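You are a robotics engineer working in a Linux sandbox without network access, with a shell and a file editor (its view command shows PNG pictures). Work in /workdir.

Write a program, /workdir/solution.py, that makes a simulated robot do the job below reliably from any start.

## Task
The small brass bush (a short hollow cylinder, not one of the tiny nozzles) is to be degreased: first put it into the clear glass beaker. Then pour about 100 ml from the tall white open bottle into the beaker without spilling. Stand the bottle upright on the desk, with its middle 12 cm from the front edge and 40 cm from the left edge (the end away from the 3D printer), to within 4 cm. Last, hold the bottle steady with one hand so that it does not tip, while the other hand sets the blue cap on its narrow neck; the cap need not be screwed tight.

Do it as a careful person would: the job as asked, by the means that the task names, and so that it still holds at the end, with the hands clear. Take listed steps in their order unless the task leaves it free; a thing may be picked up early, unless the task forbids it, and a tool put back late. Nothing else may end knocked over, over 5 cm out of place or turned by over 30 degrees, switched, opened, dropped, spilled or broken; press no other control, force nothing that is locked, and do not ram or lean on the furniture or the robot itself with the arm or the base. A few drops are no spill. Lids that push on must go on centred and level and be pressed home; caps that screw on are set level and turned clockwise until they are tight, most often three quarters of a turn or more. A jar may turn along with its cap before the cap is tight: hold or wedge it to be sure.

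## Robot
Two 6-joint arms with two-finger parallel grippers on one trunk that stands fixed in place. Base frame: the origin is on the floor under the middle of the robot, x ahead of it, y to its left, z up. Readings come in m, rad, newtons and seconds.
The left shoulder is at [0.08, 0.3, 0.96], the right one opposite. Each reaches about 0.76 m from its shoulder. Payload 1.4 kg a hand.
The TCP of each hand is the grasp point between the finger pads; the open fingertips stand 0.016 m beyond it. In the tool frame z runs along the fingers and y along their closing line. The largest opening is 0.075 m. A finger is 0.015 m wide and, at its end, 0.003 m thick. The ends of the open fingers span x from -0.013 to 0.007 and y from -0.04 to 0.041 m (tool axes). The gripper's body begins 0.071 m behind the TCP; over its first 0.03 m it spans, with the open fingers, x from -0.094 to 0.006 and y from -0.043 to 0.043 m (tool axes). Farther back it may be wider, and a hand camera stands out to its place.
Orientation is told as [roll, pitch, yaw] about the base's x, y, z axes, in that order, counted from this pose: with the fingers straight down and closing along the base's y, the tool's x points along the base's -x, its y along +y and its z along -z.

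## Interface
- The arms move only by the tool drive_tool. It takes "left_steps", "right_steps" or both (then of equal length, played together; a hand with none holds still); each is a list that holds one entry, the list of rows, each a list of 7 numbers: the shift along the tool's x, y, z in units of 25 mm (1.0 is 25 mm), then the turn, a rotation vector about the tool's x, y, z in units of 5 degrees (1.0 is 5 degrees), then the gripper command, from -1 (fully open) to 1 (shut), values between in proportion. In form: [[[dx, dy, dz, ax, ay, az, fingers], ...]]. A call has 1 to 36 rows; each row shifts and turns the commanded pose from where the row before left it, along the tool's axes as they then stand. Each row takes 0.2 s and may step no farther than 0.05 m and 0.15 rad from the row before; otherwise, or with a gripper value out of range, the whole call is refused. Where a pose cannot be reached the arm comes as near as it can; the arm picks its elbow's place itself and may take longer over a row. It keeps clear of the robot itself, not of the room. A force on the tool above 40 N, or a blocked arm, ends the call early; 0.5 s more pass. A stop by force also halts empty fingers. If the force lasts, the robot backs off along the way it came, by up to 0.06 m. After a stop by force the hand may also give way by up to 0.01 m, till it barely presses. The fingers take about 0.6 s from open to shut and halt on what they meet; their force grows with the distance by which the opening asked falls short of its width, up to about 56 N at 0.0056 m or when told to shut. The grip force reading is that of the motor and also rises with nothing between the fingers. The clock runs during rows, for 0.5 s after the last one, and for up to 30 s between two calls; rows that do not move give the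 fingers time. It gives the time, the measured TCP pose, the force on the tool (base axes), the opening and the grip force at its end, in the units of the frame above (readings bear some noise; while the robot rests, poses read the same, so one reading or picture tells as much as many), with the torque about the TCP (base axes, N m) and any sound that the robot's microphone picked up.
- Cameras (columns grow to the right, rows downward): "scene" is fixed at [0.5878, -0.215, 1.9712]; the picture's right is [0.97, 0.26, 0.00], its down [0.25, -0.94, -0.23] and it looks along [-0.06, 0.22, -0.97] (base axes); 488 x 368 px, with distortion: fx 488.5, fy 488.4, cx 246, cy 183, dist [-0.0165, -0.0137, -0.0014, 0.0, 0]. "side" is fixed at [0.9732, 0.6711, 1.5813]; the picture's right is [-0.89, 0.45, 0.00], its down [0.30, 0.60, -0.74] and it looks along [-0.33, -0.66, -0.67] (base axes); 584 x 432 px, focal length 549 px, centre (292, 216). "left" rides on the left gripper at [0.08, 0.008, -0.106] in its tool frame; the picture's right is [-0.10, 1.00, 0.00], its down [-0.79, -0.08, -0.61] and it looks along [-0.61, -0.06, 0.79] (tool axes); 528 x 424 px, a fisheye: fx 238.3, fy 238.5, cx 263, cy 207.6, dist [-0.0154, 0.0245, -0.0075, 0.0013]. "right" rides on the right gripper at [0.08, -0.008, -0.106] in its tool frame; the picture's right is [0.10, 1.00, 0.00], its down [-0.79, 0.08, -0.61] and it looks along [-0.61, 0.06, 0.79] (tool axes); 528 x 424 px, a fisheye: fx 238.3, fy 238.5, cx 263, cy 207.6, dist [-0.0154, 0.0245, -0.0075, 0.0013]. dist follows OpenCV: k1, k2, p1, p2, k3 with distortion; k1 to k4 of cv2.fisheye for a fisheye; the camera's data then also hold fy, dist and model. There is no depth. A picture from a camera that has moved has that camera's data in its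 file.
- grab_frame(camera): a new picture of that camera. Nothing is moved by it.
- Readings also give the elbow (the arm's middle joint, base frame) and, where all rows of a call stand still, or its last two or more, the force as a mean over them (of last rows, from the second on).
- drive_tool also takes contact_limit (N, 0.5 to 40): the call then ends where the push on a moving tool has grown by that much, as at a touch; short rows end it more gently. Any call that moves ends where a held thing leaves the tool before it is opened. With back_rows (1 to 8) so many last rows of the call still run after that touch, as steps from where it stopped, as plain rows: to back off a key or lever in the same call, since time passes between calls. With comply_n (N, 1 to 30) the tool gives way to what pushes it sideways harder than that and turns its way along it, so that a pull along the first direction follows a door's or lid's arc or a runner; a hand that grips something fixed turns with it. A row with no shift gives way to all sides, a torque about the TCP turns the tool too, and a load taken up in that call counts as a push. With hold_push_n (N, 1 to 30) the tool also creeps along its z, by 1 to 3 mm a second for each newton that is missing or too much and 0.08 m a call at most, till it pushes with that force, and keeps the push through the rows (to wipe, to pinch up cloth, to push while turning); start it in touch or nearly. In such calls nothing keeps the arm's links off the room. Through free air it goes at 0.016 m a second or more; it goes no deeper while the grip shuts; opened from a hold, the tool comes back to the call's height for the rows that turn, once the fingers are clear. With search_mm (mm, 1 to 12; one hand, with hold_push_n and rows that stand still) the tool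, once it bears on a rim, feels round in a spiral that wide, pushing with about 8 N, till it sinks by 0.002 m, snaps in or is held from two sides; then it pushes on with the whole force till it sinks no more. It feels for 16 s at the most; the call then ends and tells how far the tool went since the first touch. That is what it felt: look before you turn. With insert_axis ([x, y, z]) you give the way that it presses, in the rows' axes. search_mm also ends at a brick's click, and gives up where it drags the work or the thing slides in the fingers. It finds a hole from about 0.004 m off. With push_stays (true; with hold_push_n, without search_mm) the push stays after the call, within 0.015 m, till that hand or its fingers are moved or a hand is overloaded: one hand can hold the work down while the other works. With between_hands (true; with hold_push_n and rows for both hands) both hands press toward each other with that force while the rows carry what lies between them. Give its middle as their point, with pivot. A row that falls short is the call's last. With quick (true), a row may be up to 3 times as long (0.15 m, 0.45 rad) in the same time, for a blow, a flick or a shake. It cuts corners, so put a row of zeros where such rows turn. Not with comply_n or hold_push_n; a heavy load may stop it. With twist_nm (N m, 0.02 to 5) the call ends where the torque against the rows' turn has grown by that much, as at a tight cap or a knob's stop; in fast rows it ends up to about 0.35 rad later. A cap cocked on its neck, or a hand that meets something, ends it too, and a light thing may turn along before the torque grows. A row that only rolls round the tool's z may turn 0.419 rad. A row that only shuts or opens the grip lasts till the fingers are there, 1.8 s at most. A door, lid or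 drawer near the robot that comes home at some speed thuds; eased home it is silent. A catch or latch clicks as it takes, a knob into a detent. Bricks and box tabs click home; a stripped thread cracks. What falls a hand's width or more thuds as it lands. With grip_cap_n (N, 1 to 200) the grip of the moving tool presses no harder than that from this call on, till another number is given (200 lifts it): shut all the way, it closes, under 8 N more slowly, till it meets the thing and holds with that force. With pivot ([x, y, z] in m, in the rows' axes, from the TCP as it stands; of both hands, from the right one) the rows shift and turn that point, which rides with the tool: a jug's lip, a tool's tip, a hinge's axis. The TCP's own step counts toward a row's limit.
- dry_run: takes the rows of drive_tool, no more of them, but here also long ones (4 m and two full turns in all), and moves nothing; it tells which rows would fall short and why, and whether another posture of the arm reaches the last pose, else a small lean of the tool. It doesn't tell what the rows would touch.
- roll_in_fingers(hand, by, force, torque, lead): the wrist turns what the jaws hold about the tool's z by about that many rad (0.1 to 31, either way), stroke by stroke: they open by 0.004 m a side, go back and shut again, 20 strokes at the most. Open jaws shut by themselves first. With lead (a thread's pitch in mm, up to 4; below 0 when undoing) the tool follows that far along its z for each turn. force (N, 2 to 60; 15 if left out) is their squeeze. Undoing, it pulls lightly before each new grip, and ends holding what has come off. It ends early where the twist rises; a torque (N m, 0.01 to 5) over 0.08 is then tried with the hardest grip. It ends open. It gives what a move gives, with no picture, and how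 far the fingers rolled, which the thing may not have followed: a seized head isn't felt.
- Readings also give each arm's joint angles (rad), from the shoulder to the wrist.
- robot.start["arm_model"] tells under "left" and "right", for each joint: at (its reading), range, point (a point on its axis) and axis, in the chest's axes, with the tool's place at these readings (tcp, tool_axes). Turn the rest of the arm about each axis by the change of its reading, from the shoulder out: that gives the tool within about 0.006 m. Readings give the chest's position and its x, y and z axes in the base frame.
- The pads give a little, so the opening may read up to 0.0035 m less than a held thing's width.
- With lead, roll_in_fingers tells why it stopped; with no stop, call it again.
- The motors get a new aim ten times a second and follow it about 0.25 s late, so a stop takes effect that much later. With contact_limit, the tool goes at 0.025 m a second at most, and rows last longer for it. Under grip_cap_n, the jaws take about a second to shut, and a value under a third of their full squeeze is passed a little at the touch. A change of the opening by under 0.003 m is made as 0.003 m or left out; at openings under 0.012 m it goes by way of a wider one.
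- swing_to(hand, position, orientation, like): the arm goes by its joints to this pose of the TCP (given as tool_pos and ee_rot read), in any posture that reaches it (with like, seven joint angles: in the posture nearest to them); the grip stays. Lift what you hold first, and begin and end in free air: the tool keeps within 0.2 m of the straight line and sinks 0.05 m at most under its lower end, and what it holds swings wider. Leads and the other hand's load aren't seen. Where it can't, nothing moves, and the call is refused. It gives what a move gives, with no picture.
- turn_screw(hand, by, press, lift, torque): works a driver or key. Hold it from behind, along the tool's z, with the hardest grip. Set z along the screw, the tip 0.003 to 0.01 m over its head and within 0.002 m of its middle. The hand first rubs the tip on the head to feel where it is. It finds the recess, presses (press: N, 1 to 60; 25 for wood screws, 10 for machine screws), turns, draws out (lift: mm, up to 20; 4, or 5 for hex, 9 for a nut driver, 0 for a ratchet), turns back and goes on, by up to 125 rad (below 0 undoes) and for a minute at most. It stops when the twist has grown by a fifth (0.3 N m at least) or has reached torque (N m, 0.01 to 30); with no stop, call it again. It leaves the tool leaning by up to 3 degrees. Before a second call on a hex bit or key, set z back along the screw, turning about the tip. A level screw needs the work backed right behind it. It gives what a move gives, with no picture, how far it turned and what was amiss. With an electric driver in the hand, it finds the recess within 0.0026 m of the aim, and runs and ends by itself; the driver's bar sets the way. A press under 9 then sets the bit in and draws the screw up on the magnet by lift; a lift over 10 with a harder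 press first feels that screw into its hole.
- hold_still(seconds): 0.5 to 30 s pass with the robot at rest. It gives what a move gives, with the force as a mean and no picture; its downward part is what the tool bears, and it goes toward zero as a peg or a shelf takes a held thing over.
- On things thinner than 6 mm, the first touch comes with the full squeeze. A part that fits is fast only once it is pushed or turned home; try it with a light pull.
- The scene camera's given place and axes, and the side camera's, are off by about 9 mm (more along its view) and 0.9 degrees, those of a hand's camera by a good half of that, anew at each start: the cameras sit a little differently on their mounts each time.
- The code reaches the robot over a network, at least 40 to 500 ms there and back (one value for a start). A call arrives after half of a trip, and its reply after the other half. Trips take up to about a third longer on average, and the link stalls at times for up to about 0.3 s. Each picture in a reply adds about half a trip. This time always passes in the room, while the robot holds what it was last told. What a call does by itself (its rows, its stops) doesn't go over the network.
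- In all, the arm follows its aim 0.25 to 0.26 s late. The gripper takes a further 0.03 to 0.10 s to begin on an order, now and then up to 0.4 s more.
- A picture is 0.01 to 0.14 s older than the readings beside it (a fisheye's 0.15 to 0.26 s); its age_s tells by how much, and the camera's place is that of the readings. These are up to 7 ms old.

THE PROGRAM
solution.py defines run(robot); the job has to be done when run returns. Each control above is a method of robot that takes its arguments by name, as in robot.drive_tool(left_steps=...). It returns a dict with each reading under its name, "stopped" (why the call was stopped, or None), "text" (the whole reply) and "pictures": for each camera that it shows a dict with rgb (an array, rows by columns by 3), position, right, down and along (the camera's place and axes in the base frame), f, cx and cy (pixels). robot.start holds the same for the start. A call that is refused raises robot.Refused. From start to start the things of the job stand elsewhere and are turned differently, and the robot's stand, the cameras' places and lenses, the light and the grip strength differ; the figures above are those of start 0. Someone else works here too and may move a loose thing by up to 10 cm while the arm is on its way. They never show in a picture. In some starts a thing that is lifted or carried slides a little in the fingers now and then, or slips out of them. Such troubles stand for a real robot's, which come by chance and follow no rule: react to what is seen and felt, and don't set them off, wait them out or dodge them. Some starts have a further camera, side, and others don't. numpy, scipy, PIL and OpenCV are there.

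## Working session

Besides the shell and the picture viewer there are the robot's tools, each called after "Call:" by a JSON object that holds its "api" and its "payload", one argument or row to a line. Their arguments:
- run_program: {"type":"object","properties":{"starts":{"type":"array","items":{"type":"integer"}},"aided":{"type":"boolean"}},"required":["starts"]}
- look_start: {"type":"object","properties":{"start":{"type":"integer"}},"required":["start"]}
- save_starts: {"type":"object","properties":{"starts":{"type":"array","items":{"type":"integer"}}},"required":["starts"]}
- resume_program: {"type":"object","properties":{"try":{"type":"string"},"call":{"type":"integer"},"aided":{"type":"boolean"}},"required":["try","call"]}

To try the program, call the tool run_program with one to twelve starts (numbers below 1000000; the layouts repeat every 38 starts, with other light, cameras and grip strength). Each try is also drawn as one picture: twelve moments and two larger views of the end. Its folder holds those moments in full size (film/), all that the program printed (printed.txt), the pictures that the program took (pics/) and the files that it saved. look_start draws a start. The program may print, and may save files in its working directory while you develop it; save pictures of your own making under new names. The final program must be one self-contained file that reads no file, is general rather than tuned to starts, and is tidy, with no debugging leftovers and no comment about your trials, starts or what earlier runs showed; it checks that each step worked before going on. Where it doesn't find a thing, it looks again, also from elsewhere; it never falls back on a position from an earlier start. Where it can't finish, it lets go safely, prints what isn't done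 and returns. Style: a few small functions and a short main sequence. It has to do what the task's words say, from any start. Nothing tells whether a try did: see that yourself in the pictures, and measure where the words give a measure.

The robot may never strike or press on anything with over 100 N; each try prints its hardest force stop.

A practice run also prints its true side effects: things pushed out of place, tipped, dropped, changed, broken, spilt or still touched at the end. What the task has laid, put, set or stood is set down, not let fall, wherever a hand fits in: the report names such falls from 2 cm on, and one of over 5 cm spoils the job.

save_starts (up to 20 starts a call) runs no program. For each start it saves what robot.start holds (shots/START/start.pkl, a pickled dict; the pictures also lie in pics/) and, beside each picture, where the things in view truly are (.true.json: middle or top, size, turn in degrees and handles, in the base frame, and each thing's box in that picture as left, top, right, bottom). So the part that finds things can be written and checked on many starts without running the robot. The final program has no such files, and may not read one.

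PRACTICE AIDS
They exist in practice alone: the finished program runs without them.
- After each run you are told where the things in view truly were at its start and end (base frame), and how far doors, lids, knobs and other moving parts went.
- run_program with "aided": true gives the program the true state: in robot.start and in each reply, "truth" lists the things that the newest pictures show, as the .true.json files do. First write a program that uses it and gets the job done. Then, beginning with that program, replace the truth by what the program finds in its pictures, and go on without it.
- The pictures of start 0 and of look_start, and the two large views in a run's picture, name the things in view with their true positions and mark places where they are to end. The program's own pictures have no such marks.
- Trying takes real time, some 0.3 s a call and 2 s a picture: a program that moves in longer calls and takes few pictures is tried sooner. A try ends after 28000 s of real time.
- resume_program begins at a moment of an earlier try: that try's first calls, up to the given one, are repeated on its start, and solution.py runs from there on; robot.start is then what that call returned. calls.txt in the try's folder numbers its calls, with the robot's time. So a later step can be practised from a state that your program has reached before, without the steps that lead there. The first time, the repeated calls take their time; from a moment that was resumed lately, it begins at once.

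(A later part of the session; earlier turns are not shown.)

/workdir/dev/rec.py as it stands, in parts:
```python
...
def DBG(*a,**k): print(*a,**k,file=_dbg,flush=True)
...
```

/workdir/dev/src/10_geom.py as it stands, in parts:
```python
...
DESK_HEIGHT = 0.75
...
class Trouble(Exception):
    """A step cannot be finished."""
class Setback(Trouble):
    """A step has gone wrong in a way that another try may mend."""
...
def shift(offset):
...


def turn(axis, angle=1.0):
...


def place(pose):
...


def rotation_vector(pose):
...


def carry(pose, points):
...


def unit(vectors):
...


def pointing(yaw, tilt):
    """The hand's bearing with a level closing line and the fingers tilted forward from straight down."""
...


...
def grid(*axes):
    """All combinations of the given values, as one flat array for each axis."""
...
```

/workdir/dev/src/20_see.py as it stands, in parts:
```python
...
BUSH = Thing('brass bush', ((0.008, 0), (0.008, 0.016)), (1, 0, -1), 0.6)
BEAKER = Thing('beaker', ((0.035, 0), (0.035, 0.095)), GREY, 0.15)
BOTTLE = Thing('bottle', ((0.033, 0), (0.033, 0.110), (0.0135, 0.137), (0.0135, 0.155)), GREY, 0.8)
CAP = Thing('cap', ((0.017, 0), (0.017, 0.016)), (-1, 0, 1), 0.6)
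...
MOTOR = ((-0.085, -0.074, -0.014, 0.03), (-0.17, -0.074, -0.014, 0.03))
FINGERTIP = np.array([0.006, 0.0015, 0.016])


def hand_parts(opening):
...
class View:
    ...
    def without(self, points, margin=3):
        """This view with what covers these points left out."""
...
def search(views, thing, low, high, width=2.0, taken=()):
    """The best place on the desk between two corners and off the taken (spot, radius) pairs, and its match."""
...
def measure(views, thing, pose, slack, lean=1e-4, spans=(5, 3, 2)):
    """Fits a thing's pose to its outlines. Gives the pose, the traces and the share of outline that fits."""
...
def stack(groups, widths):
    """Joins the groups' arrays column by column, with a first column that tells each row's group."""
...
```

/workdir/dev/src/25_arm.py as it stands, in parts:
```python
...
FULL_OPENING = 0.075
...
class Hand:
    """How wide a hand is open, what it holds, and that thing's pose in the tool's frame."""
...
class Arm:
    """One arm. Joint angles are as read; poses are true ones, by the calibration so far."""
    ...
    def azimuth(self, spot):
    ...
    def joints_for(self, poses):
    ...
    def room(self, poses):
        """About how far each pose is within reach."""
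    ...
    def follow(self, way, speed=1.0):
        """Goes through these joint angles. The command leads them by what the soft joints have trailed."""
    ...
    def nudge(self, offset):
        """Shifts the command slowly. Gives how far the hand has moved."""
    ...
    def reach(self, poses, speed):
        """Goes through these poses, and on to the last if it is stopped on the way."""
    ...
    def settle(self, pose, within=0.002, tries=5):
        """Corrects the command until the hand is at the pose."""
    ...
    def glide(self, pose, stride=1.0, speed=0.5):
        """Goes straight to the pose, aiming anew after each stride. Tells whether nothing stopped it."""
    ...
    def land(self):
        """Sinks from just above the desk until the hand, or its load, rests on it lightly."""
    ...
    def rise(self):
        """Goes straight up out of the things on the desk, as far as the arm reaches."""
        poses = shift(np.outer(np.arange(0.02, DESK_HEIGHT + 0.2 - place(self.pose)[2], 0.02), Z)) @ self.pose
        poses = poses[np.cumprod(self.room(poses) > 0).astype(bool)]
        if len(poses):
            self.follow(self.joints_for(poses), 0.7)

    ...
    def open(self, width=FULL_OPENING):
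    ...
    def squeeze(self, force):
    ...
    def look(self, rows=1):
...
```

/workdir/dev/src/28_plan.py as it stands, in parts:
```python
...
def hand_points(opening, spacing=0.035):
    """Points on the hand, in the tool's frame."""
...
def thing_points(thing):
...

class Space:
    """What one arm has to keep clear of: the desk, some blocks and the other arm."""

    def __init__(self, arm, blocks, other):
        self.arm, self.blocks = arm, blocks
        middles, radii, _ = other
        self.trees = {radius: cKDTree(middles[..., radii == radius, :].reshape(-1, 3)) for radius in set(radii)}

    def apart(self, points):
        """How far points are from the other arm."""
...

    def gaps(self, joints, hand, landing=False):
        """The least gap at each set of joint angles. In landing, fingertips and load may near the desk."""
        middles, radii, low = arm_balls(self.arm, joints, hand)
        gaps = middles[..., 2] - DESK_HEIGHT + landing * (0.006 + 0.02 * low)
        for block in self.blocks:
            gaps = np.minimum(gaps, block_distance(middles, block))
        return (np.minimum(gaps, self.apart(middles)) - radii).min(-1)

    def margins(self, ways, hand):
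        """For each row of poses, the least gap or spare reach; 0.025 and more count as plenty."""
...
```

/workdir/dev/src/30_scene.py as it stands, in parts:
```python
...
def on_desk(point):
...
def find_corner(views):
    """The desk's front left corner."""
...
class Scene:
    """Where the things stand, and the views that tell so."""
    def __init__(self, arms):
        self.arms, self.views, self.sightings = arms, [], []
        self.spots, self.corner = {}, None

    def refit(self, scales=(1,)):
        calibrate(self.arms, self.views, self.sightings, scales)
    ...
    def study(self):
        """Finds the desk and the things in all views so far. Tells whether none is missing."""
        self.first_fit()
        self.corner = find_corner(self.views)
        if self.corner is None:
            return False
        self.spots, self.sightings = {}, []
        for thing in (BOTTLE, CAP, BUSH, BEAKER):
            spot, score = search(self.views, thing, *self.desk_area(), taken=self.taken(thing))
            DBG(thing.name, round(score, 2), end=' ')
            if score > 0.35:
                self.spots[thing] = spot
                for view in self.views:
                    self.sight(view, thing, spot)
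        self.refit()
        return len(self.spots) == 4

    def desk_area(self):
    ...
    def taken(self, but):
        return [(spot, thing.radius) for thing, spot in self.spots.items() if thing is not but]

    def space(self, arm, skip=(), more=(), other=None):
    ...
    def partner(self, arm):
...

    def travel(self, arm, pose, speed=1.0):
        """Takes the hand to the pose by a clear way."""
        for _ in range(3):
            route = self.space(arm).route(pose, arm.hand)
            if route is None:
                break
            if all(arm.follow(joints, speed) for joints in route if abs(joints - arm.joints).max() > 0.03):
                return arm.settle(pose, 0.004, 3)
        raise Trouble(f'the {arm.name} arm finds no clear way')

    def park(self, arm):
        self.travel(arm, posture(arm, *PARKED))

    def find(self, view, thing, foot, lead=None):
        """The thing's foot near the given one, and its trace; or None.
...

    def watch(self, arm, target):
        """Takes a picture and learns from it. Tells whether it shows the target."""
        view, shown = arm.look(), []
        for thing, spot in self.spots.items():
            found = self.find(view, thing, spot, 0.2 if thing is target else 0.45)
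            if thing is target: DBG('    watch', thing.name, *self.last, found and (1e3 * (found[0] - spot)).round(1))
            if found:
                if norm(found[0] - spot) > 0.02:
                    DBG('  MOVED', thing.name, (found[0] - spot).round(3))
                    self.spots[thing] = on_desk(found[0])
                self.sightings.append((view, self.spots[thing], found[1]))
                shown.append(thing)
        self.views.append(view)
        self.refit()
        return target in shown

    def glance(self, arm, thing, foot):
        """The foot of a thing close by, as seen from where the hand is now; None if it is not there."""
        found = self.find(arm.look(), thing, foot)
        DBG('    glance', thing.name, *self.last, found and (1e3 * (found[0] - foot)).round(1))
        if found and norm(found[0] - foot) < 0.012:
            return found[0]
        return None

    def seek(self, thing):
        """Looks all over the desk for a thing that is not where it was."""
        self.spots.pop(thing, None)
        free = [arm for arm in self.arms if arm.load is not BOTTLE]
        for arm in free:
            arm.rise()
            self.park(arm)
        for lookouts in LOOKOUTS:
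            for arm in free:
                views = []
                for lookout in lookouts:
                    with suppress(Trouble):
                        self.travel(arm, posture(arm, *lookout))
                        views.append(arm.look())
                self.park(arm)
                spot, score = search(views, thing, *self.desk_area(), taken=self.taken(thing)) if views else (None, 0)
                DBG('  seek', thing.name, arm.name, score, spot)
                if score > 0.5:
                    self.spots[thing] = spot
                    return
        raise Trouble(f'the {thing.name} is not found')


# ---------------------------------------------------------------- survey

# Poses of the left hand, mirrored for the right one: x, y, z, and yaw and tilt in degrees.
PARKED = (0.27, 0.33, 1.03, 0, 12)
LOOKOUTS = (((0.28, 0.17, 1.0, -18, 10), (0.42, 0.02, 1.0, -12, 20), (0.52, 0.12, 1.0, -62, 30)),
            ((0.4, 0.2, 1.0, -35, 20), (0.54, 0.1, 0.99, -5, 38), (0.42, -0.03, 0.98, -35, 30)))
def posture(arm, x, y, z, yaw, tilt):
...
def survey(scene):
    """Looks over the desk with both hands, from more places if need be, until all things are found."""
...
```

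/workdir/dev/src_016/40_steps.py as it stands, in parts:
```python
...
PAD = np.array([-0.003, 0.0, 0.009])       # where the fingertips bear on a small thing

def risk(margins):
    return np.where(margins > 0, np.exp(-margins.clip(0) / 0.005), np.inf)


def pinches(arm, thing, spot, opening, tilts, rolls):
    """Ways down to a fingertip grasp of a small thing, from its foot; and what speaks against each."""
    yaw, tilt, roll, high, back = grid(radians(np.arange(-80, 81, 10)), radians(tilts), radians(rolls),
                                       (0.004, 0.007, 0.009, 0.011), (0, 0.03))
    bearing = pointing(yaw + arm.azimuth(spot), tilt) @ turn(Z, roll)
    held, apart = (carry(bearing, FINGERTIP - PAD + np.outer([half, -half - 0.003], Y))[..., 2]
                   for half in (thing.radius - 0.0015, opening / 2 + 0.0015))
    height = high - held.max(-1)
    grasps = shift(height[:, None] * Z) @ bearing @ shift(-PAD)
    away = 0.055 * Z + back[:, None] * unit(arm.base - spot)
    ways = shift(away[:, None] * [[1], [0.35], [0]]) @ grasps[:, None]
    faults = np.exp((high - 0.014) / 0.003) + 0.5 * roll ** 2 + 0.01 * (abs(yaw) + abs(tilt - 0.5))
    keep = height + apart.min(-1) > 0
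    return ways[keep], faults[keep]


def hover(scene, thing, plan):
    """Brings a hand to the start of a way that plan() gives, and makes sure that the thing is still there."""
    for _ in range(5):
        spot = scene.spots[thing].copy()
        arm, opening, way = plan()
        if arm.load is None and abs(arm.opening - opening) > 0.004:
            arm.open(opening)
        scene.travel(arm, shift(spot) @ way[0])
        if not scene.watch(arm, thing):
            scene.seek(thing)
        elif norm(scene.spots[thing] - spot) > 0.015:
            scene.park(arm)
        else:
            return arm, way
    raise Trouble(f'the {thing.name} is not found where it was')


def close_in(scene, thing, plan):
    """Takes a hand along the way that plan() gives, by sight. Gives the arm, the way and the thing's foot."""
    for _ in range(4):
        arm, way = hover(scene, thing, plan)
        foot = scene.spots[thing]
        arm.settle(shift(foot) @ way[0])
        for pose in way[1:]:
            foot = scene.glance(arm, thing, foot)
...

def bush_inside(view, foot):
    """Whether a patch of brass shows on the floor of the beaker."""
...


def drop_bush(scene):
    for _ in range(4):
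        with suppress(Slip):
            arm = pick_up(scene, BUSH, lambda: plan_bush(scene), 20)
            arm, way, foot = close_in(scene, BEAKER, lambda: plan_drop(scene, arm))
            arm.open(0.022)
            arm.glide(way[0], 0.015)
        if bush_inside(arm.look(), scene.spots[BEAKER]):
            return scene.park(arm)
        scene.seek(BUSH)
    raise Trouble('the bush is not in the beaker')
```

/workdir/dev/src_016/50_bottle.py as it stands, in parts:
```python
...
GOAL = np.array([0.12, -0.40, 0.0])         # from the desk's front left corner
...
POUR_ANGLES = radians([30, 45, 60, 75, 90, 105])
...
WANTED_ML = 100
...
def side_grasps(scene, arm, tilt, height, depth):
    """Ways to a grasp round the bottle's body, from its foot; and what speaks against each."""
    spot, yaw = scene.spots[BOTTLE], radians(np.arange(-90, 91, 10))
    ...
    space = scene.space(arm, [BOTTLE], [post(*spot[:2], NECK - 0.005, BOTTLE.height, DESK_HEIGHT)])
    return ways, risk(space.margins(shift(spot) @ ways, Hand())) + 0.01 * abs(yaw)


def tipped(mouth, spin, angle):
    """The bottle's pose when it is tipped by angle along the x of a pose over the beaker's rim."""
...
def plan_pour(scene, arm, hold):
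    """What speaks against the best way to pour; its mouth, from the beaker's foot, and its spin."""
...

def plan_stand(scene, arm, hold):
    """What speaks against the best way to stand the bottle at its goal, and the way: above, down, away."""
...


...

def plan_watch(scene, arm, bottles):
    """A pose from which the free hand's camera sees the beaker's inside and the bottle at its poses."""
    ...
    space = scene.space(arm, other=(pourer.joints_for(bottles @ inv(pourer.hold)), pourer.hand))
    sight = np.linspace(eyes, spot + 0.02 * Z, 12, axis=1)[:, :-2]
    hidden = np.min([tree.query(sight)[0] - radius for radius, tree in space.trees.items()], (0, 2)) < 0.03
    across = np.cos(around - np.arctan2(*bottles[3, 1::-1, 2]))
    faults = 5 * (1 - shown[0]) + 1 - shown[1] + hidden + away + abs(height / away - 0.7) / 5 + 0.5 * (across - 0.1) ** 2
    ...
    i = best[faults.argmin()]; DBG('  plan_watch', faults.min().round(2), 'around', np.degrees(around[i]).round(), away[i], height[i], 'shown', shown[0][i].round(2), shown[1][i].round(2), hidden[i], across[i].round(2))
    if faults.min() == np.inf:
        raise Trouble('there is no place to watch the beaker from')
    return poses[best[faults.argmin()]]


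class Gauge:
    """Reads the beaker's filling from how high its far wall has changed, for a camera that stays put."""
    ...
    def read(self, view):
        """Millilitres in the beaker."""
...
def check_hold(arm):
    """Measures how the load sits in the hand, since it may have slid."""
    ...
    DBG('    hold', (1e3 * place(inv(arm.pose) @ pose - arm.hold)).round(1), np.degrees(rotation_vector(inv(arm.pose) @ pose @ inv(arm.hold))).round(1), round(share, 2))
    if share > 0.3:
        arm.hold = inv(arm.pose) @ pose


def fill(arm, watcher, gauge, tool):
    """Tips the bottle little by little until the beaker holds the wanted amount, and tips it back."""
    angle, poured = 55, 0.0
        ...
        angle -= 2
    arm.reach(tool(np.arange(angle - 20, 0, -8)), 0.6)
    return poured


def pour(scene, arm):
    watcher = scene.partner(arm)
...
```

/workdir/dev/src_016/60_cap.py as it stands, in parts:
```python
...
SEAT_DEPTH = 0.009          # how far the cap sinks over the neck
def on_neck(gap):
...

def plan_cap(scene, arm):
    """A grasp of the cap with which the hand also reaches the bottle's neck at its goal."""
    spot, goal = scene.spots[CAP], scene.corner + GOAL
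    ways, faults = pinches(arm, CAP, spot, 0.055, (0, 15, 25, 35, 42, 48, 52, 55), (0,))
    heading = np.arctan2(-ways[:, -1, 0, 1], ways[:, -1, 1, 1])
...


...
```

```bash
cd /workdir && python3 - <<'EOF'
def sub(path, old, new):
    s=open(path).read(); assert s.count(old)==1, (path, old[:60], s.count(old)); open(path,'w').write(s.replace(old,new))
def cut(path, a, b, new):
    s=open(path).read(); i=s.index(a); j=s.index(b,i) if b else len(s); open(path,'w').write(s[:i]+new+s[j:])
A='dev/src/25_arm.py'; P='dev/src/28_plan.py'; S='dev/src/30_scene.py'; T='dev/src/40_steps.py'; B='dev/src/50_bottle.py'; C='dev/src/60_cap.py'
sub(A,'DESK_HEIGHT + 0.2 - place','DESK_HEIGHT + 0.23 - place')
sub(P,'''    def gaps(self, joints''','''    def sight_gaps(self, eyes, target):
        """How far the other arm stays from the lines of sight to a target."""
        return self.apart(np.linspace(eyes, target, 12, axis=-2)[..., :-2, :]).min(-1)

    def gaps(self, joints''')
sub(P,'''class Space:''','''def risk(margins):
    """What speaks against a way that has these margins."""
    return np.where(margins > 0, np.exp(-margins.clip(0) / 0.005), np.inf)


class Space:''')
# ---- scene
sub(S,'''        self.spots, self.corner = {}, None
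''','''        self.spots, self.corner = {}, None
        self.loose = [BOTTLE, CAP, BUSH, BEAKER]        # the things that are either on the desk or in a hand
''')
sub(S,"        for thing in (BOTTLE, CAP, BUSH, BEAKER):\n","        for thing in self.loose:\n")
sub(S,"        return len(self.spots) == 4","        return len(self.spots) == len(self.loose)")
sub(S,'''        return [(spot, thing.radius) for thing, spot in self.spots.items() if thing is not but]
''','''        """Where the other things leave no room for this one. The bush has room in the beaker."""
        return [(spot, thing.radius) for thing, spot in self.spots.items()
                if thing is not but and (but, thing) != (BUSH, BEAKER)]
''')
sub(S,'''    def travel(self''','''    def holder(self, thing):
        return next((arm for arm in self.arms if arm.load is thing), None)

    def free_arms(self):
        return [arm for arm in self.arms if arm.load is None]

    def travel(self''')
sub(S,"raise Trouble(f'the {arm.name} arm finds no clear way')","raise Setback(f'the {arm.name} arm finds no clear way')")
sub(S,'''        self.travel(arm, posture(arm, *PARKED))
''','''        arm.rise()
        self.travel(arm, posture(arm, *PARKED))
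''')
cut(S,'    def watch(self','\n\n# ---------------------------------------------------------------- survey','''    def watch(self, arm, target):
        """Takes a picture and learns from it. Makes sure that the target is where it was."""
        view, expected = arm.look(), self.spots[target].copy()
        for thing, spot in list(self.spots.items()):
            found = self.find(view, thing, spot, 0.2 if thing is target else 0.45)
            if thing is target: DBG('    watch', thing.name, *self.last, found and (1e3 * (found[0] - spot)).round(1))
            if found:
                if norm(found[0] - spot) > 0.02:
                    DBG('  MOVED', thing.name, (found[0] - spot).round(3))
                    self.spots[thing] = on_desk(found[0])
                self.sightings.append((view, self.spots[thing], found[1]))
            elif thing is target:
                del self.spots[thing]
        self.views.append(view)
        self.refit()
        if target not in self.spots or norm(self.spots[target] - expected) > 0.015:
            raise Setback(f'the {target.name} is not where it was')

    def glance(self, arm, thing, foot):
        """The foot of a thing close by, as seen from where the hand is now; None if it is not there."""
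        found = self.find(arm.look(), thing, foot)
        DBG('    glance', thing.name, *self.last, found and (1e3 * (found[0] - foot)).round(1), 'elbow', np.degrees(arm.joints[2]).round())
        if found and norm(found[0] - foot) < 0.012:
            return found[0]
        return None

    def seek(self, thing):
        """Looks all over the desk for a thing that is not where it was."""
        for lookouts in LOOKOUTS:
            for arm in self.arms:
                if arm.load is BOTTLE:
                    continue
                views = []
                for lookout in lookouts:
                    with suppress(Setback):
                        self.travel(arm, posture(arm, *lookout))
                        views.append(arm.look())
                self.park(arm)
                spot, score = search(views, thing, *self.desk_area(), taken=self.taken(thing)) if views else (None, 0)
                DBG('  seek', thing.name, arm.name, score, spot)
                if score > 0.5:
                    self.spots[thing] = spot
                    return
        raise Trouble(f'the {thing.name} is not found')
''')
# ---- steps
cut(T,'def risk(','def bush_inside','''def pinches(arm, thing, spot, opening, tilts, rolls):
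    """Ways down to just above a fingertip grasp of a small thing, from its foot; and what speaks against each."""
    yaw, tilt, roll, back, short = grid(radians(np.arange(-80, 81, 10)), radians(tilts), radians(rolls),
                                        (0, 0.03, 0.055), (0, 0.004))
    edge = shift(FINGERTIP[0] * X)
    grasps = (turn(Z, yaw + arm.azimuth(spot)) @ shift(np.outer(short, -X)) @ pointing(0, tilt) @ shift(-PAD)
              @ edge @ turn(Z, roll) @ inv(edge))
    shut, wide = (carry(grasps, FINGERTIP + np.outer([half, -half - 0.003], Y))[..., 2].min(-1)
                  for half in (thing.radius - 0.0015, opening / 2 + 0.0015))
    floor = np.minimum(wide, place(grasps @ arm.mount)[:, 2] - CAMERA_RADIUS)
    overlap = thing.height - 2 * thing.radius * np.tan(np.arcsin(abs(grasps[:, 2, 1]))) - (shut - floor)
    away = 0.055 * Z + back[:, None] * unit(arm.base - spot)
    ways = shift(away[:, None] * [[1], [0.35], [0]] + (0.003 - floor)[:, None, None] * Z) @ grasps[:, None]
    faults = (np.exp(-overlap / 0.003) + 0.5 * roll ** 2 + 100 * short + 0.01 * (abs(yaw) + abs(tilt - 0.5)) + 0.2 * back
              + 0.5 * risk(arm.room(shift(spot) @ ways[:, 1])))
    keep = faults < 2
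    return ways[keep], faults[keep]


def close_in(scene, arm, thing, way):
    """Takes the hand along a way that is given from the thing's foot, by sight. Gives that foot."""
    scene.travel(arm, shift(scene.spots[thing]) @ way[0])
    scene.watch(arm, thing)
    foot = scene.spots[thing]
    arm.settle(shift(foot) @ way[0])
    for pose in way[1:]:
        foot = scene.glance(arm, thing, foot)
        if foot is None or not arm.glide(shift(foot) @ pose, 0.015):
            arm.glide(shift(scene.spots[thing]) @ way[0])
            raise Setback(f'the {thing.name} is not reached')
        arm.settle(shift(foot) @ pose, 0.0015, 4)
        DBG('  at', (1e3 * (place(arm.pose) - place(shift(foot) @ pose))).round(1))
    return foot


def pick_up(scene, thing, plan, force):
    """Grasps and lifts the thing as plan(scene) says, unless it is held already. Gives the arm that holds it."""
    if scene.holder(thing):
        return scene.holder(thing)
    arm, opening, way = plan(scene)
    arm.open(opening)
    foot = close_in(scene, arm, thing, way)
    if thing is not BOTTLE:
        arm.land()
    DBG('  landed', (1e3 * (place(arm.pose) - place(shift(foot) @ way[-1]))).round(1))
    arm.squeeze(force)
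    arm.load, arm.hold = thing, inv(arm.pose) @ shift(foot)
    DBG('  grasped', arm.opening)
    with suppress(Setback):
        if arm.holds:
            arm.glide(shift(0.04 * Z) @ arm.pose if thing is BOTTLE else shift(foot) @ way[0])
            del scene.spots[thing]
            return arm
    arm.open(opening)
    arm.glide(shift(foot) @ way[0])
    raise Setback(f'the {thing.name} does not stay in the fingers')


# ---------------------------------------------------------------- the bush

def plan_bush(scene):
    """The arm, the opening and the way to grasp the bush. A rolled hand reaches farther."""
    spot, options = scene.spots[BUSH], []
    for arm in scene.free_arms():
        for opening, tilts, rolls in ((0.04, (0, 15, 30, 40, 45, 48, 50, 52, 54, 56, 58), (0,)),
                                      (0.03, np.arange(52, 72, 2), (-40, -30, -20, 20, 30, 40))):
            ways, faults = pinches(arm, BUSH, spot, opening, tilts, rolls)
            faults += risk(scene.space(arm, [BUSH]).margins(shift(spot) @ ways, Hand(opening)))
            options.append(best_of(faults, ways) + (arm, opening))
            if options[-1][0] < 0.2:
                break
    fault, way, arm, opening = choose(options, 'the bush is out of reach')
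    DBG('  plan_bush', round(fault, 2), arm.name, opening, 'yaw,tilt,roll', np.degrees(Rotation.from_matrix(way[-1][:3, :3]).as_euler('ZYZ') * [1, -1, 1] + [0, np.pi, 0]).round(), 'z', place(way[-1])[2].round(4), 'elbow', np.degrees(arm.joints_for(shift(spot) @ way)[:, 2]).round())
    return arm, opening, way


def plan_drop(scene, arm):
    """The way down into the beaker, from its foot, that takes the held bush deepest."""
    spot = scene.spots[BEAKER]
    yaw, tilt, ahead = grid(radians(np.arange(-60, 61, 15)), radians(np.arange(0, 95, 5)), np.arange(-0.016, 0.017, 0.004))
    poses = turn(Z, yaw + arm.azimuth(spot)) @ shift(ahead[:, None] * X) @ pointing(0, tilt) @ shift(-PAD)
    points = carry(poses, hand_points(0.022, 0.003))
    depth = np.where(norm(points[..., :2], axis=-1) > BEAKER.radius - 0.006, points[..., 2], 1).min(-1)
    ways = np.stack([shift(Z * (BEAKER.height + 0.03)) @ poses, shift(np.outer(BEAKER.height - depth, Z)) @ poses], 1)
    faults = risk(scene.space(arm, [BEAKER]).margins(shift(spot) @ ways, arm.hand)) - 20 * depth + 0.01 * abs(yaw)
    i = faults.argmin(); DBG('  plan_drop', faults[i].round(2), np.degrees([yaw[i], tilt[i]]), ahead[i].round(3), 'depth', depth[i].round(3))
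    return choose([best_of(faults, ways)], 'the beaker is out of reach')[1]


''')
cut(T,'def drop_bush',None,'''def drop_bush(scene):
    if BUSH in scene.spots and norm(scene.spots[BUSH] - scene.spots[BEAKER]) < BEAKER.radius:
        del scene.spots[BUSH]
    else:
        arm = pick_up(scene, BUSH, plan_bush, 20)
        way = plan_drop(scene, arm)
        foot = close_in(scene, arm, BEAKER, way)
        arm.open(0.022)
        arm.glide(shift(foot) @ way[0], 0.015)
        if not bush_inside(arm.look(), foot):
            raise Setback('the bush is not seen in the beaker')
    scene.loose.remove(BUSH)
''')
sub(P,'''class Space:''','''def best_of(faults, ways):
    """The least fault and its way."""
    return (faults.min(), ways[faults.argmin()]) if len(faults) else (np.inf, None)


def choose(options, complaint):
    """The option that begins with the least fault."""
    best = min(options, key=lambda option: option[0], default=(np.inf,))
    if best[0] == np.inf:
        raise Trouble(complaint)
    return best


class Space:''')
sub('dev/src/10_geom.py','FINGERTIP = np.array([0.006, 0.0015, 0.016])\n','FINGERTIP = np.array([0.006, 0.0015, 0.016])\nCAMERA_RADIUS = 0.016\n') if 'FINGERTIP = ' in open('dev/src/10_geom.py').read() else sub('dev/src/20_see.py','FINGERTIP = np.array([0.006, 0.0015, 0.016])\n','FINGERTIP = np.array([0.006, 0.0015, 0.016])\nCAMERA_RADIUS = 0.016\n')
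# ---- bottle
cut(B,'def plan_stand','def plan_watch','''def plan_stand(scene, arm, hand, aim, leeway, skip=()):
    """What speaks against the best way to stand a load near the aim, and that way: above, down, away."""
    spin, x, y = grid(radians(np.arange(0, 360, 10)), *[np.linspace(-leeway, leeway, 3 + int(leeway / 0.03))] * 2)
    down = shift(aim + np.outer(x, X) + np.outer(y, Y)) @ turn(Z, spin) @ inv(hand.hold)
    away = 0.02 * Z - 0.085 * unit(down[:, :3, 2] * [1, 1, 0]) if hand.load is BOTTLE else np.tile(0.05 * Z, (len(down), 1))
    ways = np.stack([shift(0.04 * Z) @ down, down, shift(away) @ down], 1)
    space = scene.space(arm, skip)
    faults = (risk(space.margins(ways[:, :2], Hand(FULL_OPENING, hand.load, hand.hold))) + risk(space.margins(ways[:, 2:], Hand()))
              + 0.06 * np.hypot(x, y) / leeway + 0.01 * abs(arm.joints_for(down)[:, 4]))
    return best_of(faults, ways)


def plan_bottle(scene, pouring=True):
    """The arm, the opening and the way to a grasp of the bottle that also serves for pouring and for standing it."""
    spot, options = scene.spots[BOTTLE], []
    for rank, arm in enumerate(sorted(scene.free_arms(), key=lambda arm: norm(spot - arm.base))):
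        for tilt, height in ((75, 0.085), (65, 0.085), (85, 0.1), (55, 0.085)):
            fault, way = best_of(*side_grasps(scene, arm, tilt, height, 0.004))
            if fault < 1 and not any(option[0] < 0.2 for option in options):
                hand = Hand(FULL_OPENING, BOTTLE, inv(way[-1]))
                fault += plan_stand(scene, arm, hand, scene.corner + GOAL, 0.012, [BOTTLE, CAP])[0] + 0.1 * rank
                options.append((fault + (plan_pour(scene, arm, hand.hold)[0] if pouring else 0), arm, FULL_OPENING, way))
                DBG('  plan_bottle', arm.name, tilt, options[-1][0].round(2))
    return choose(options, 'the bottle cannot be handled where things stand')[1:]


''')
sub(B,"    return ways, risk(space.margins(shift(spot) @ ways, Hand())) + 0.01 * abs(yaw)","    return risk(space.margins(shift(spot) @ ways, Hand())) + 0.01 * abs(yaw), ways")
sub(B,'''    """Ways to a grasp round the bottle's body, from its foot; and what speaks against each."""''','''    """What speaks against each way to a grasp round the bottle's body; and the ways, from its foot."""''')
sub(T,'''"""Ways down to just above a fingertip grasp of a small thing, from its foot; and what speaks against each."""''','''"""What speaks against each way to just above a fingertip grasp of a small thing; and the ways, from its foot."""''')
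sub(T,"    return ways[keep], faults[keep]","    return faults[keep], ways[keep]")
sub(T,"ways, faults = pinches(","faults, ways = pinches(")
sub(B,'''    sight = np.linspace(eyes, spot + 0.02 * Z, 12, axis=1)[:, :-2]
    hidden = np.min([tree.query(sight)[0] - radius for radius, tree in space.trees.items()], (0, 2)) < 0.03
''','''    hidden = space.sight_gaps(eyes, spot + 0.02 * Z) < 0.026
''')
sub(B,'''    if faults.min() == np.inf:
        raise Trouble('there is no place to watch the beaker from')
    return poses[best[faults.argmin()]]''','''    return choose([best_of(faults, poses[best])], 'there is no place to watch the beaker from')[1]''')
sub(B,"    if share > 0.3:\n","    if share > (0.2 if arm.load is CAP else 0.3):\n")
cut(B,'def pour(scene',None,'''def pour(scene):
    arm = pick_up(scene, BOTTLE, plan_bottle, 40)
    watcher = scene.partner(arm)
    watcher.open()
    check_hold(arm)
    _, mouth, spin = choose([plan_pour(scene, arm, arm.hold)], 'the bottle cannot be brought over the beaker')
    scene.travel(watcher, plan_watch(scene, watcher, shift(scene.spots[BEAKER]) @ tipped(mouth, spin, POUR_ANGLES)))
    scene.watch(watcher, BEAKER)
    foot = scene.spots[BEAKER]

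    def tool(angle):
        return shift(foot) @ tipped(mouth, spin, radians(angle)) @ inv(arm.hold)

    scene.travel(arm, tool(30), 0.6)
    arm.reach(tool(np.arange(35, 56, 5)), 0.5)
    check_hold(arm)
    arm.settle(tool(55), 0.003, 3)
    view = watcher.look()
    found = scene.find(view, BEAKER, foot, 0.2)
    DBG('  beaker', *scene.last, found and (1e3 * (found[0] - foot)).round(1))
    poured = fill(arm, watcher, Gauge(view, found[0]), tool) if found and norm(found[0] - foot) < 0.012 else None
    arm.reach(tool(np.arange(48, -1, -8)), 0.6)
    arm.reach(shift(0.02 * Z) @ tool(0), 0.6)
    if poured is None:
        del scene.spots[BEAKER]
        raise Setback('the beaker is not under the bottle')
    print(f'Poured about {poured:.0f} ml.')
    if abs(poured - WANTED_ML) > 0.35 * WANTED_ML:
        raise Trouble('the beaker does not hold the wanted amount')


# ---------------------------------------------------------------- setting down

def hold_aside(scene, arm):
    """Takes the upright bottle out of the other arm's way."""
    spin, x, y, z = grid(radians(np.arange(0, 360, 15)), (0.32, 0.38, 0.44, 0.5), (0.2, 0.26, 0.32, 0.38), (0.04, 0.08, 0.12))
    poses = shift(np.c_[x, y * arm.side, z + DESK_HEIGHT]) @ turn(Z, spin) @ inv(arm.hold)
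    faults = (risk(scene.space(arm).margins(poses[:, None], arm.hand) - 0.005) + 0.2 * z - 0.5 * y
              + 0.05 * abs(arm.joints_for(poses)[:, 4]))
    i = faults.argmin(); DBG('  aside', faults[i].round(2), x[i], y[i], z[i], np.degrees(arm.joints_for(poses[i])).round())
    scene.travel(arm, choose([best_of(faults, poses)], 'there is no room for the bottle')[1], 0.6)


def withdraw(scene):
    """Takes the hands out of the way, the higher one first. Shut fingers without a load open."""
    for arm in sorted(scene.arms, key=lambda arm: (arm.load is BOTTLE, -place(arm.pose)[2])):
        if arm.load is None and arm.grip == 1:
            arm.open(arm.opening + 0.03)
        with suppress(Trouble):
            if arm.load is BOTTLE:
                hold_aside(scene, arm)
            else:
                scene.park(arm)


def set_down(scene, arm, aim, leeway):
    """Stands the load on the desk near the aim and lets go of it."""
    thing = arm.load
    _, (above, down, away) = choose([plan_stand(scene, arm, arm.hand, aim, leeway)], f'the {thing.name} cannot be set down')
    scene.travel(arm, above, 0.6)
    upright = shift(on_desk(place(down @ arm.hold))) @ turn(Z, rotation_vector(down @ arm.hold)[2])
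    check_hold(arm)
    down = upright @ inv(arm.hold)
    arm.glide(shift(0.01 * Z) @ down, 0.015)
    arm.settle(shift(0.005 * Z) @ down, 0.002, 3)
    DBG('  above', (1e3 * place(arm.pose - down)).round(1))
    arm.land()
    DBG('  down', (1e3 * place(arm.pose - down)).round(1))
    scene.spots[thing] = on_desk(place(arm.pose @ arm.hold))
    arm.open(arm.opening + 0.02)
    DBG('  opened', (1e3 * place(arm.pose - down)).round(1))
    arm.glide(away, 0.02)


def stand_bottle(scene):
    """Stands the bottle at its goal. The cap is taken up first, as it may lie in the way."""
    pick_up(scene, CAP, plan_cap, 22)
    withdraw(scene)
    arm = pick_up(scene, BOTTLE, lambda scene: plan_bottle(scene, pouring=False), 40)
    corner = find_corner(scene.views)
    DBG('  corner', scene.corner.round(3), corner)
    if corner is not None and norm(corner - scene.corner) < 0.03:
        scene.corner = corner
    set_down(scene, arm, scene.corner + GOAL, 0.012)
''')
sub(B,"    arm.reach(tool(np.arange(angle - 20, 0, -8)), 0.6)\n","    arm.reach(tool(np.linspace(angle - 12, 55, 4)), 0.6)\n")
sub(B,'''and tips it back."""''','''and tips it back as it was."""''')
# ---- cap
cut(C,'def plan_cap',None,'''def plan_cap(scene):
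    """The arm, the opening and the way to a grasp of the cap with which the hand also reaches the bottle's neck."""
    spot, goal, options = scene.spots[CAP], scene.corner + GOAL, []
    for arm in scene.free_arms():
        faults, ways = pinches(arm, CAP, spot, 0.055, (0, 15, 25, 35, 42, 48, 52, 55), (0,))
        heading = np.arctan2(-ways[:, -1, 0, 1], ways[:, -1, 1, 1])
        at_neck = shift(goal) @ on_neck(0.02) @ turn(Z, arm.azimuth(goal) - heading) @ ways[:, -1]
        faults += risk(scene.space(arm, [CAP]).margins(shift(spot) @ ways, Hand(0.055))) + risk(arm.room(at_neck) - 0.004)
        options.append(best_of(faults, ways) + (arm,))
    fault, way, arm = choose(options, 'the cap is out of reach')
    DBG('  plan_cap', round(fault, 2), arm.name, 'tilt', np.degrees(np.arccos(-way[-1][2, 2])).round())
    return arm, 0.055, way


def plan_seat(scene, arm, other=None):
    """What speaks against the best way to bring the cap onto the neck with the neck in sight, and the cap's spin in it."""
    spot, spins = scene.spots[BOTTLE], turn(Z, radians(np.arange(0, 360, 6)))
    ways = shift(spot) @ on_neck([0.025, -SEAT_DEPTH]) @ spins[:, None] @ inv(arm.hold)
    space = scene.space(arm, [BOTTLE], other=other)
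    sight = space.sight_gaps(place(ways[:, 1] @ arm.mount), spot + 0.135 * Z)
    faults = (risk(space.margins(ways, Hand(0.05, CAP, arm.hold))) + np.exp(-sight.clip(0) / 0.012)
              + 0.02 * abs(arm.joints_for(ways[:, 0])[:, 4]))
    return best_of(faults, spins)


def plan_steady(scene, arm):
    """The way to a grasp of the standing bottle that leaves the other hand room at the neck."""
    options = []
    for tilt, height in ((75, 0.078), (80, 0.087), (85, 0.096), (90, 0.104)):
        for fault, way in zip(*side_grasps(scene, arm, tilt, height, -0.005)):
            if fault < 0.6:
                holding = arm.joints_for(shift(scene.spots[BOTTLE]) @ way[-1]), Hand(2 * BOTTLE.radius)
                options.append((fault + plan_seat(scene, scene.partner(arm), holding)[0], way))
    fault, way = choose(options, 'the two hands have no room at the bottle')
    DBG('  plan_steady', round(fault, 2), np.degrees([np.arctan2(way[-1][1, 2], way[-1][0, 2]), np.arccos(-way[-1][2, 2])]).round())
    return way


def sight_neck(arm, bottle):
    """The bottle's pose, as the hand that brings the cap sees it."""
    view = arm.look().without(carry(arm.pose @ arm.hold, thing_points(CAP)), 2)
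    pose, _, share = measure([view], BOTTLE, bottle, (0.004, 0.004, 0.003), 0.005, spans=(10, 6, 3, 2))
    DBG('  neck', (1e3 * place(pose - bottle)).round(1), round(share, 2), 'cap off', (1e3 * (place(arm.pose @ arm.hold) - place(pose @ on_neck(0)))).round(1), 'elbow', np.degrees(arm.joints[2]).round())
    return pose


def seat_cap(arm, foot, spin):
    """Lays the cap on the neck a little short and slides it on until it sinks. Tells whether it did."""
    bottle = shift(foot)
    forward = unit(place(bottle - arm.pose @ arm.mount) * [1, 1, 0])
    DBG('  forward', forward.round(2))

    def tool(gap):
        return shift(place(bottle @ on_neck(gap)) - 0.002 * forward) @ spin @ inv(arm.hold)

    def sunk():
        gap = place(arm.pose @ arm.hold - bottle @ on_neck(0))
        DBG('  gap', (1e3 * gap).round(1))
        return gap[2] < -SEAT_DEPTH / 2

    arm.glide(tool(0.03))
    check_hold(arm)
    for gap in (0.015, 0.007):
        bottle = sight_neck(arm, bottle)
        arm.settle(tool(gap), 0.001, 4)
    bottle = sight_neck(arm, bottle)
    for gap in (0.001, -0.008):
        arm.follow(arm.joints_for(tool(gap)), 0.1)
        sunk(); arm.look(); DBG(end='')
    for _ in range(4):
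        if sunk():
            break
        arm.nudge(0.003 * forward - 0.001 * Z)
        arm.look(); DBG(end='')
    arm.nudge(-0.004 * Z)
    bottle = sight_neck(arm, bottle)
    return sunk()


def cap_on_bottle(view, foot):
    """Whether the cap shows on the bottle's neck."""
    pose, _, share = measure([view], CAP, shift(foot) @ on_neck(-SEAT_DEPTH), 0.004, 0.02, spans=(12, 8, 5, 3, 2))
    DBG('  cap_on_bottle', (1e3 * place(pose - shift(foot) @ on_neck(-SEAT_DEPTH))).round(1), round(share, 2))
    return share > 0.3


def set_cap(scene):
    if norm(scene.spots.get(BOTTLE, np.zeros(3)) - scene.corner - GOAL) > 0.028:
        stand_bottle(scene)
    arm = pick_up(scene, CAP, plan_cap, 22)
    withdraw(scene)
    holder = scene.partner(arm)
    way = plan_steady(scene, holder)
    holder.open()
    foot = close_in(scene, holder, BOTTLE, way)
    holder.squeeze(25)
    if holder.opening < 1.6 * BOTTLE.radius:
        raise Setback('the bottle is not held')
    _, spin = choose([plan_seat(scene, arm)], 'the two hands have no room at the bottle')
    scene.travel(arm, shift(scene.spots[BOTTLE]) @ on_neck(0.03) @ spin @ inv(arm.hold))
    if not any(seat_cap(arm, scene.spots[BOTTLE], spin) for _ in range(3)):
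        raise Setback('the cap does not sink over the neck')
    arm.open(0.05)
    arm.glide(shift(0.035 * Z) @ arm.pose)
    on_bottle = cap_on_bottle(arm.look(), scene.spots[BOTTLE])
    scene.park(arm)
    holder.open()
    holder.glide(shift(foot) @ way[0], 0.02)
    if not on_bottle:
        raise Setback('the cap is not seen on the bottle')
    scene.loose.remove(CAP)
''')
open('dev/src/70_main.py','w').write('''

# ---------------------------------------------------------------- the job

STEPS = ((drop_bush, 'put the bush into the beaker'), (pour, 'pour 100 ml into the beaker'),
         (stand_bottle, 'stand the bottle at its place'), (set_cap, 'set the cap on the bottle'))


def attempt(scene, step, tries=8):
    """Does a step; after a setback it clears the hands away, finds what is lost and begins the step anew."""
    for tries_left in reversed(range(tries)):
        try:
            withdraw(scene)
            for thing in scene.loose:
                if thing not in scene.spots and not scene.holder(thing):
                    scene.seek(thing)
            return step(scene)
        except Setback as setback:
            print(f'Setback: {setback}.'); DBG('SETBACK', setback)
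            if not tries_left:
                raise


def let_go(scene):
    """Sets down whatever is still held and clears the hands away."""
    withdraw(scene)
    for arm in scene.arms:
        if arm.load is not None:
            with suppress(Trouble):
                set_down(scene, arm, scene.corner + [0.16, -0.33, 0], 0.12)
            withdraw(scene)


def run(robot):
    scene = Scene([Arm(robot, 'left'), Arm(robot, 'right')])
    remaining = list(STEPS)
    try:
        survey(scene)
        DBG(scene.corner, [len(a.tips) for a in scene.arms])
        while remaining:
            attempt(scene, remaining[0][0])
            remaining.pop(0)
        print('The job is done.')
    except (Trouble, robot.Refused) as trouble:
        print(f'Stopped: {trouble}. Not done: ' + '; '.join(words for _, words in remaining) + '.'); DBG('TROUBLE', trouble)
    let_go(scene)
''')
EOF
sh dev/mk.sh && (timeout 550 python3 dev/mock.py 1 > v/m1.txt 2>&1 & timeout 550 python3 dev/mock.py 13 > v/m2.txt 2>&1; wait); tail -n 12 v/m1.txt v/m2.txt
```

```text
==> v/m1.txt <==
  grip brass bush [-7.968 2.157 -0.07751]
Setback: the bottle is not where it was.
  grip bottle [2.697 8.2 81.05]
Poured about 96 ml.
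  grip cap [-5.052 3.734 -1.127]
  grip bottle [-0.3793 -0.4284 83.69]
The job is done.
mock 1 calls 204 pics 66 cpu 60 | bush in True ml 93 goal off 4 seated True held [None, None]

==> v/m2.txt <==
  grip brass bush [-8.75 3.815 4.856]
  grip bottle [0.4427 8.645 80.48]
Poured about 96 ml.
  grip cap [-5.295 4.055 -0.02397]
  grip bottle [-0.233 -0.1123 83.83]
The job is done.
mock 13 calls 203 pics 62 cpu 70 | bush in True ml 92 goal off 2 seated True held [None, None]
```

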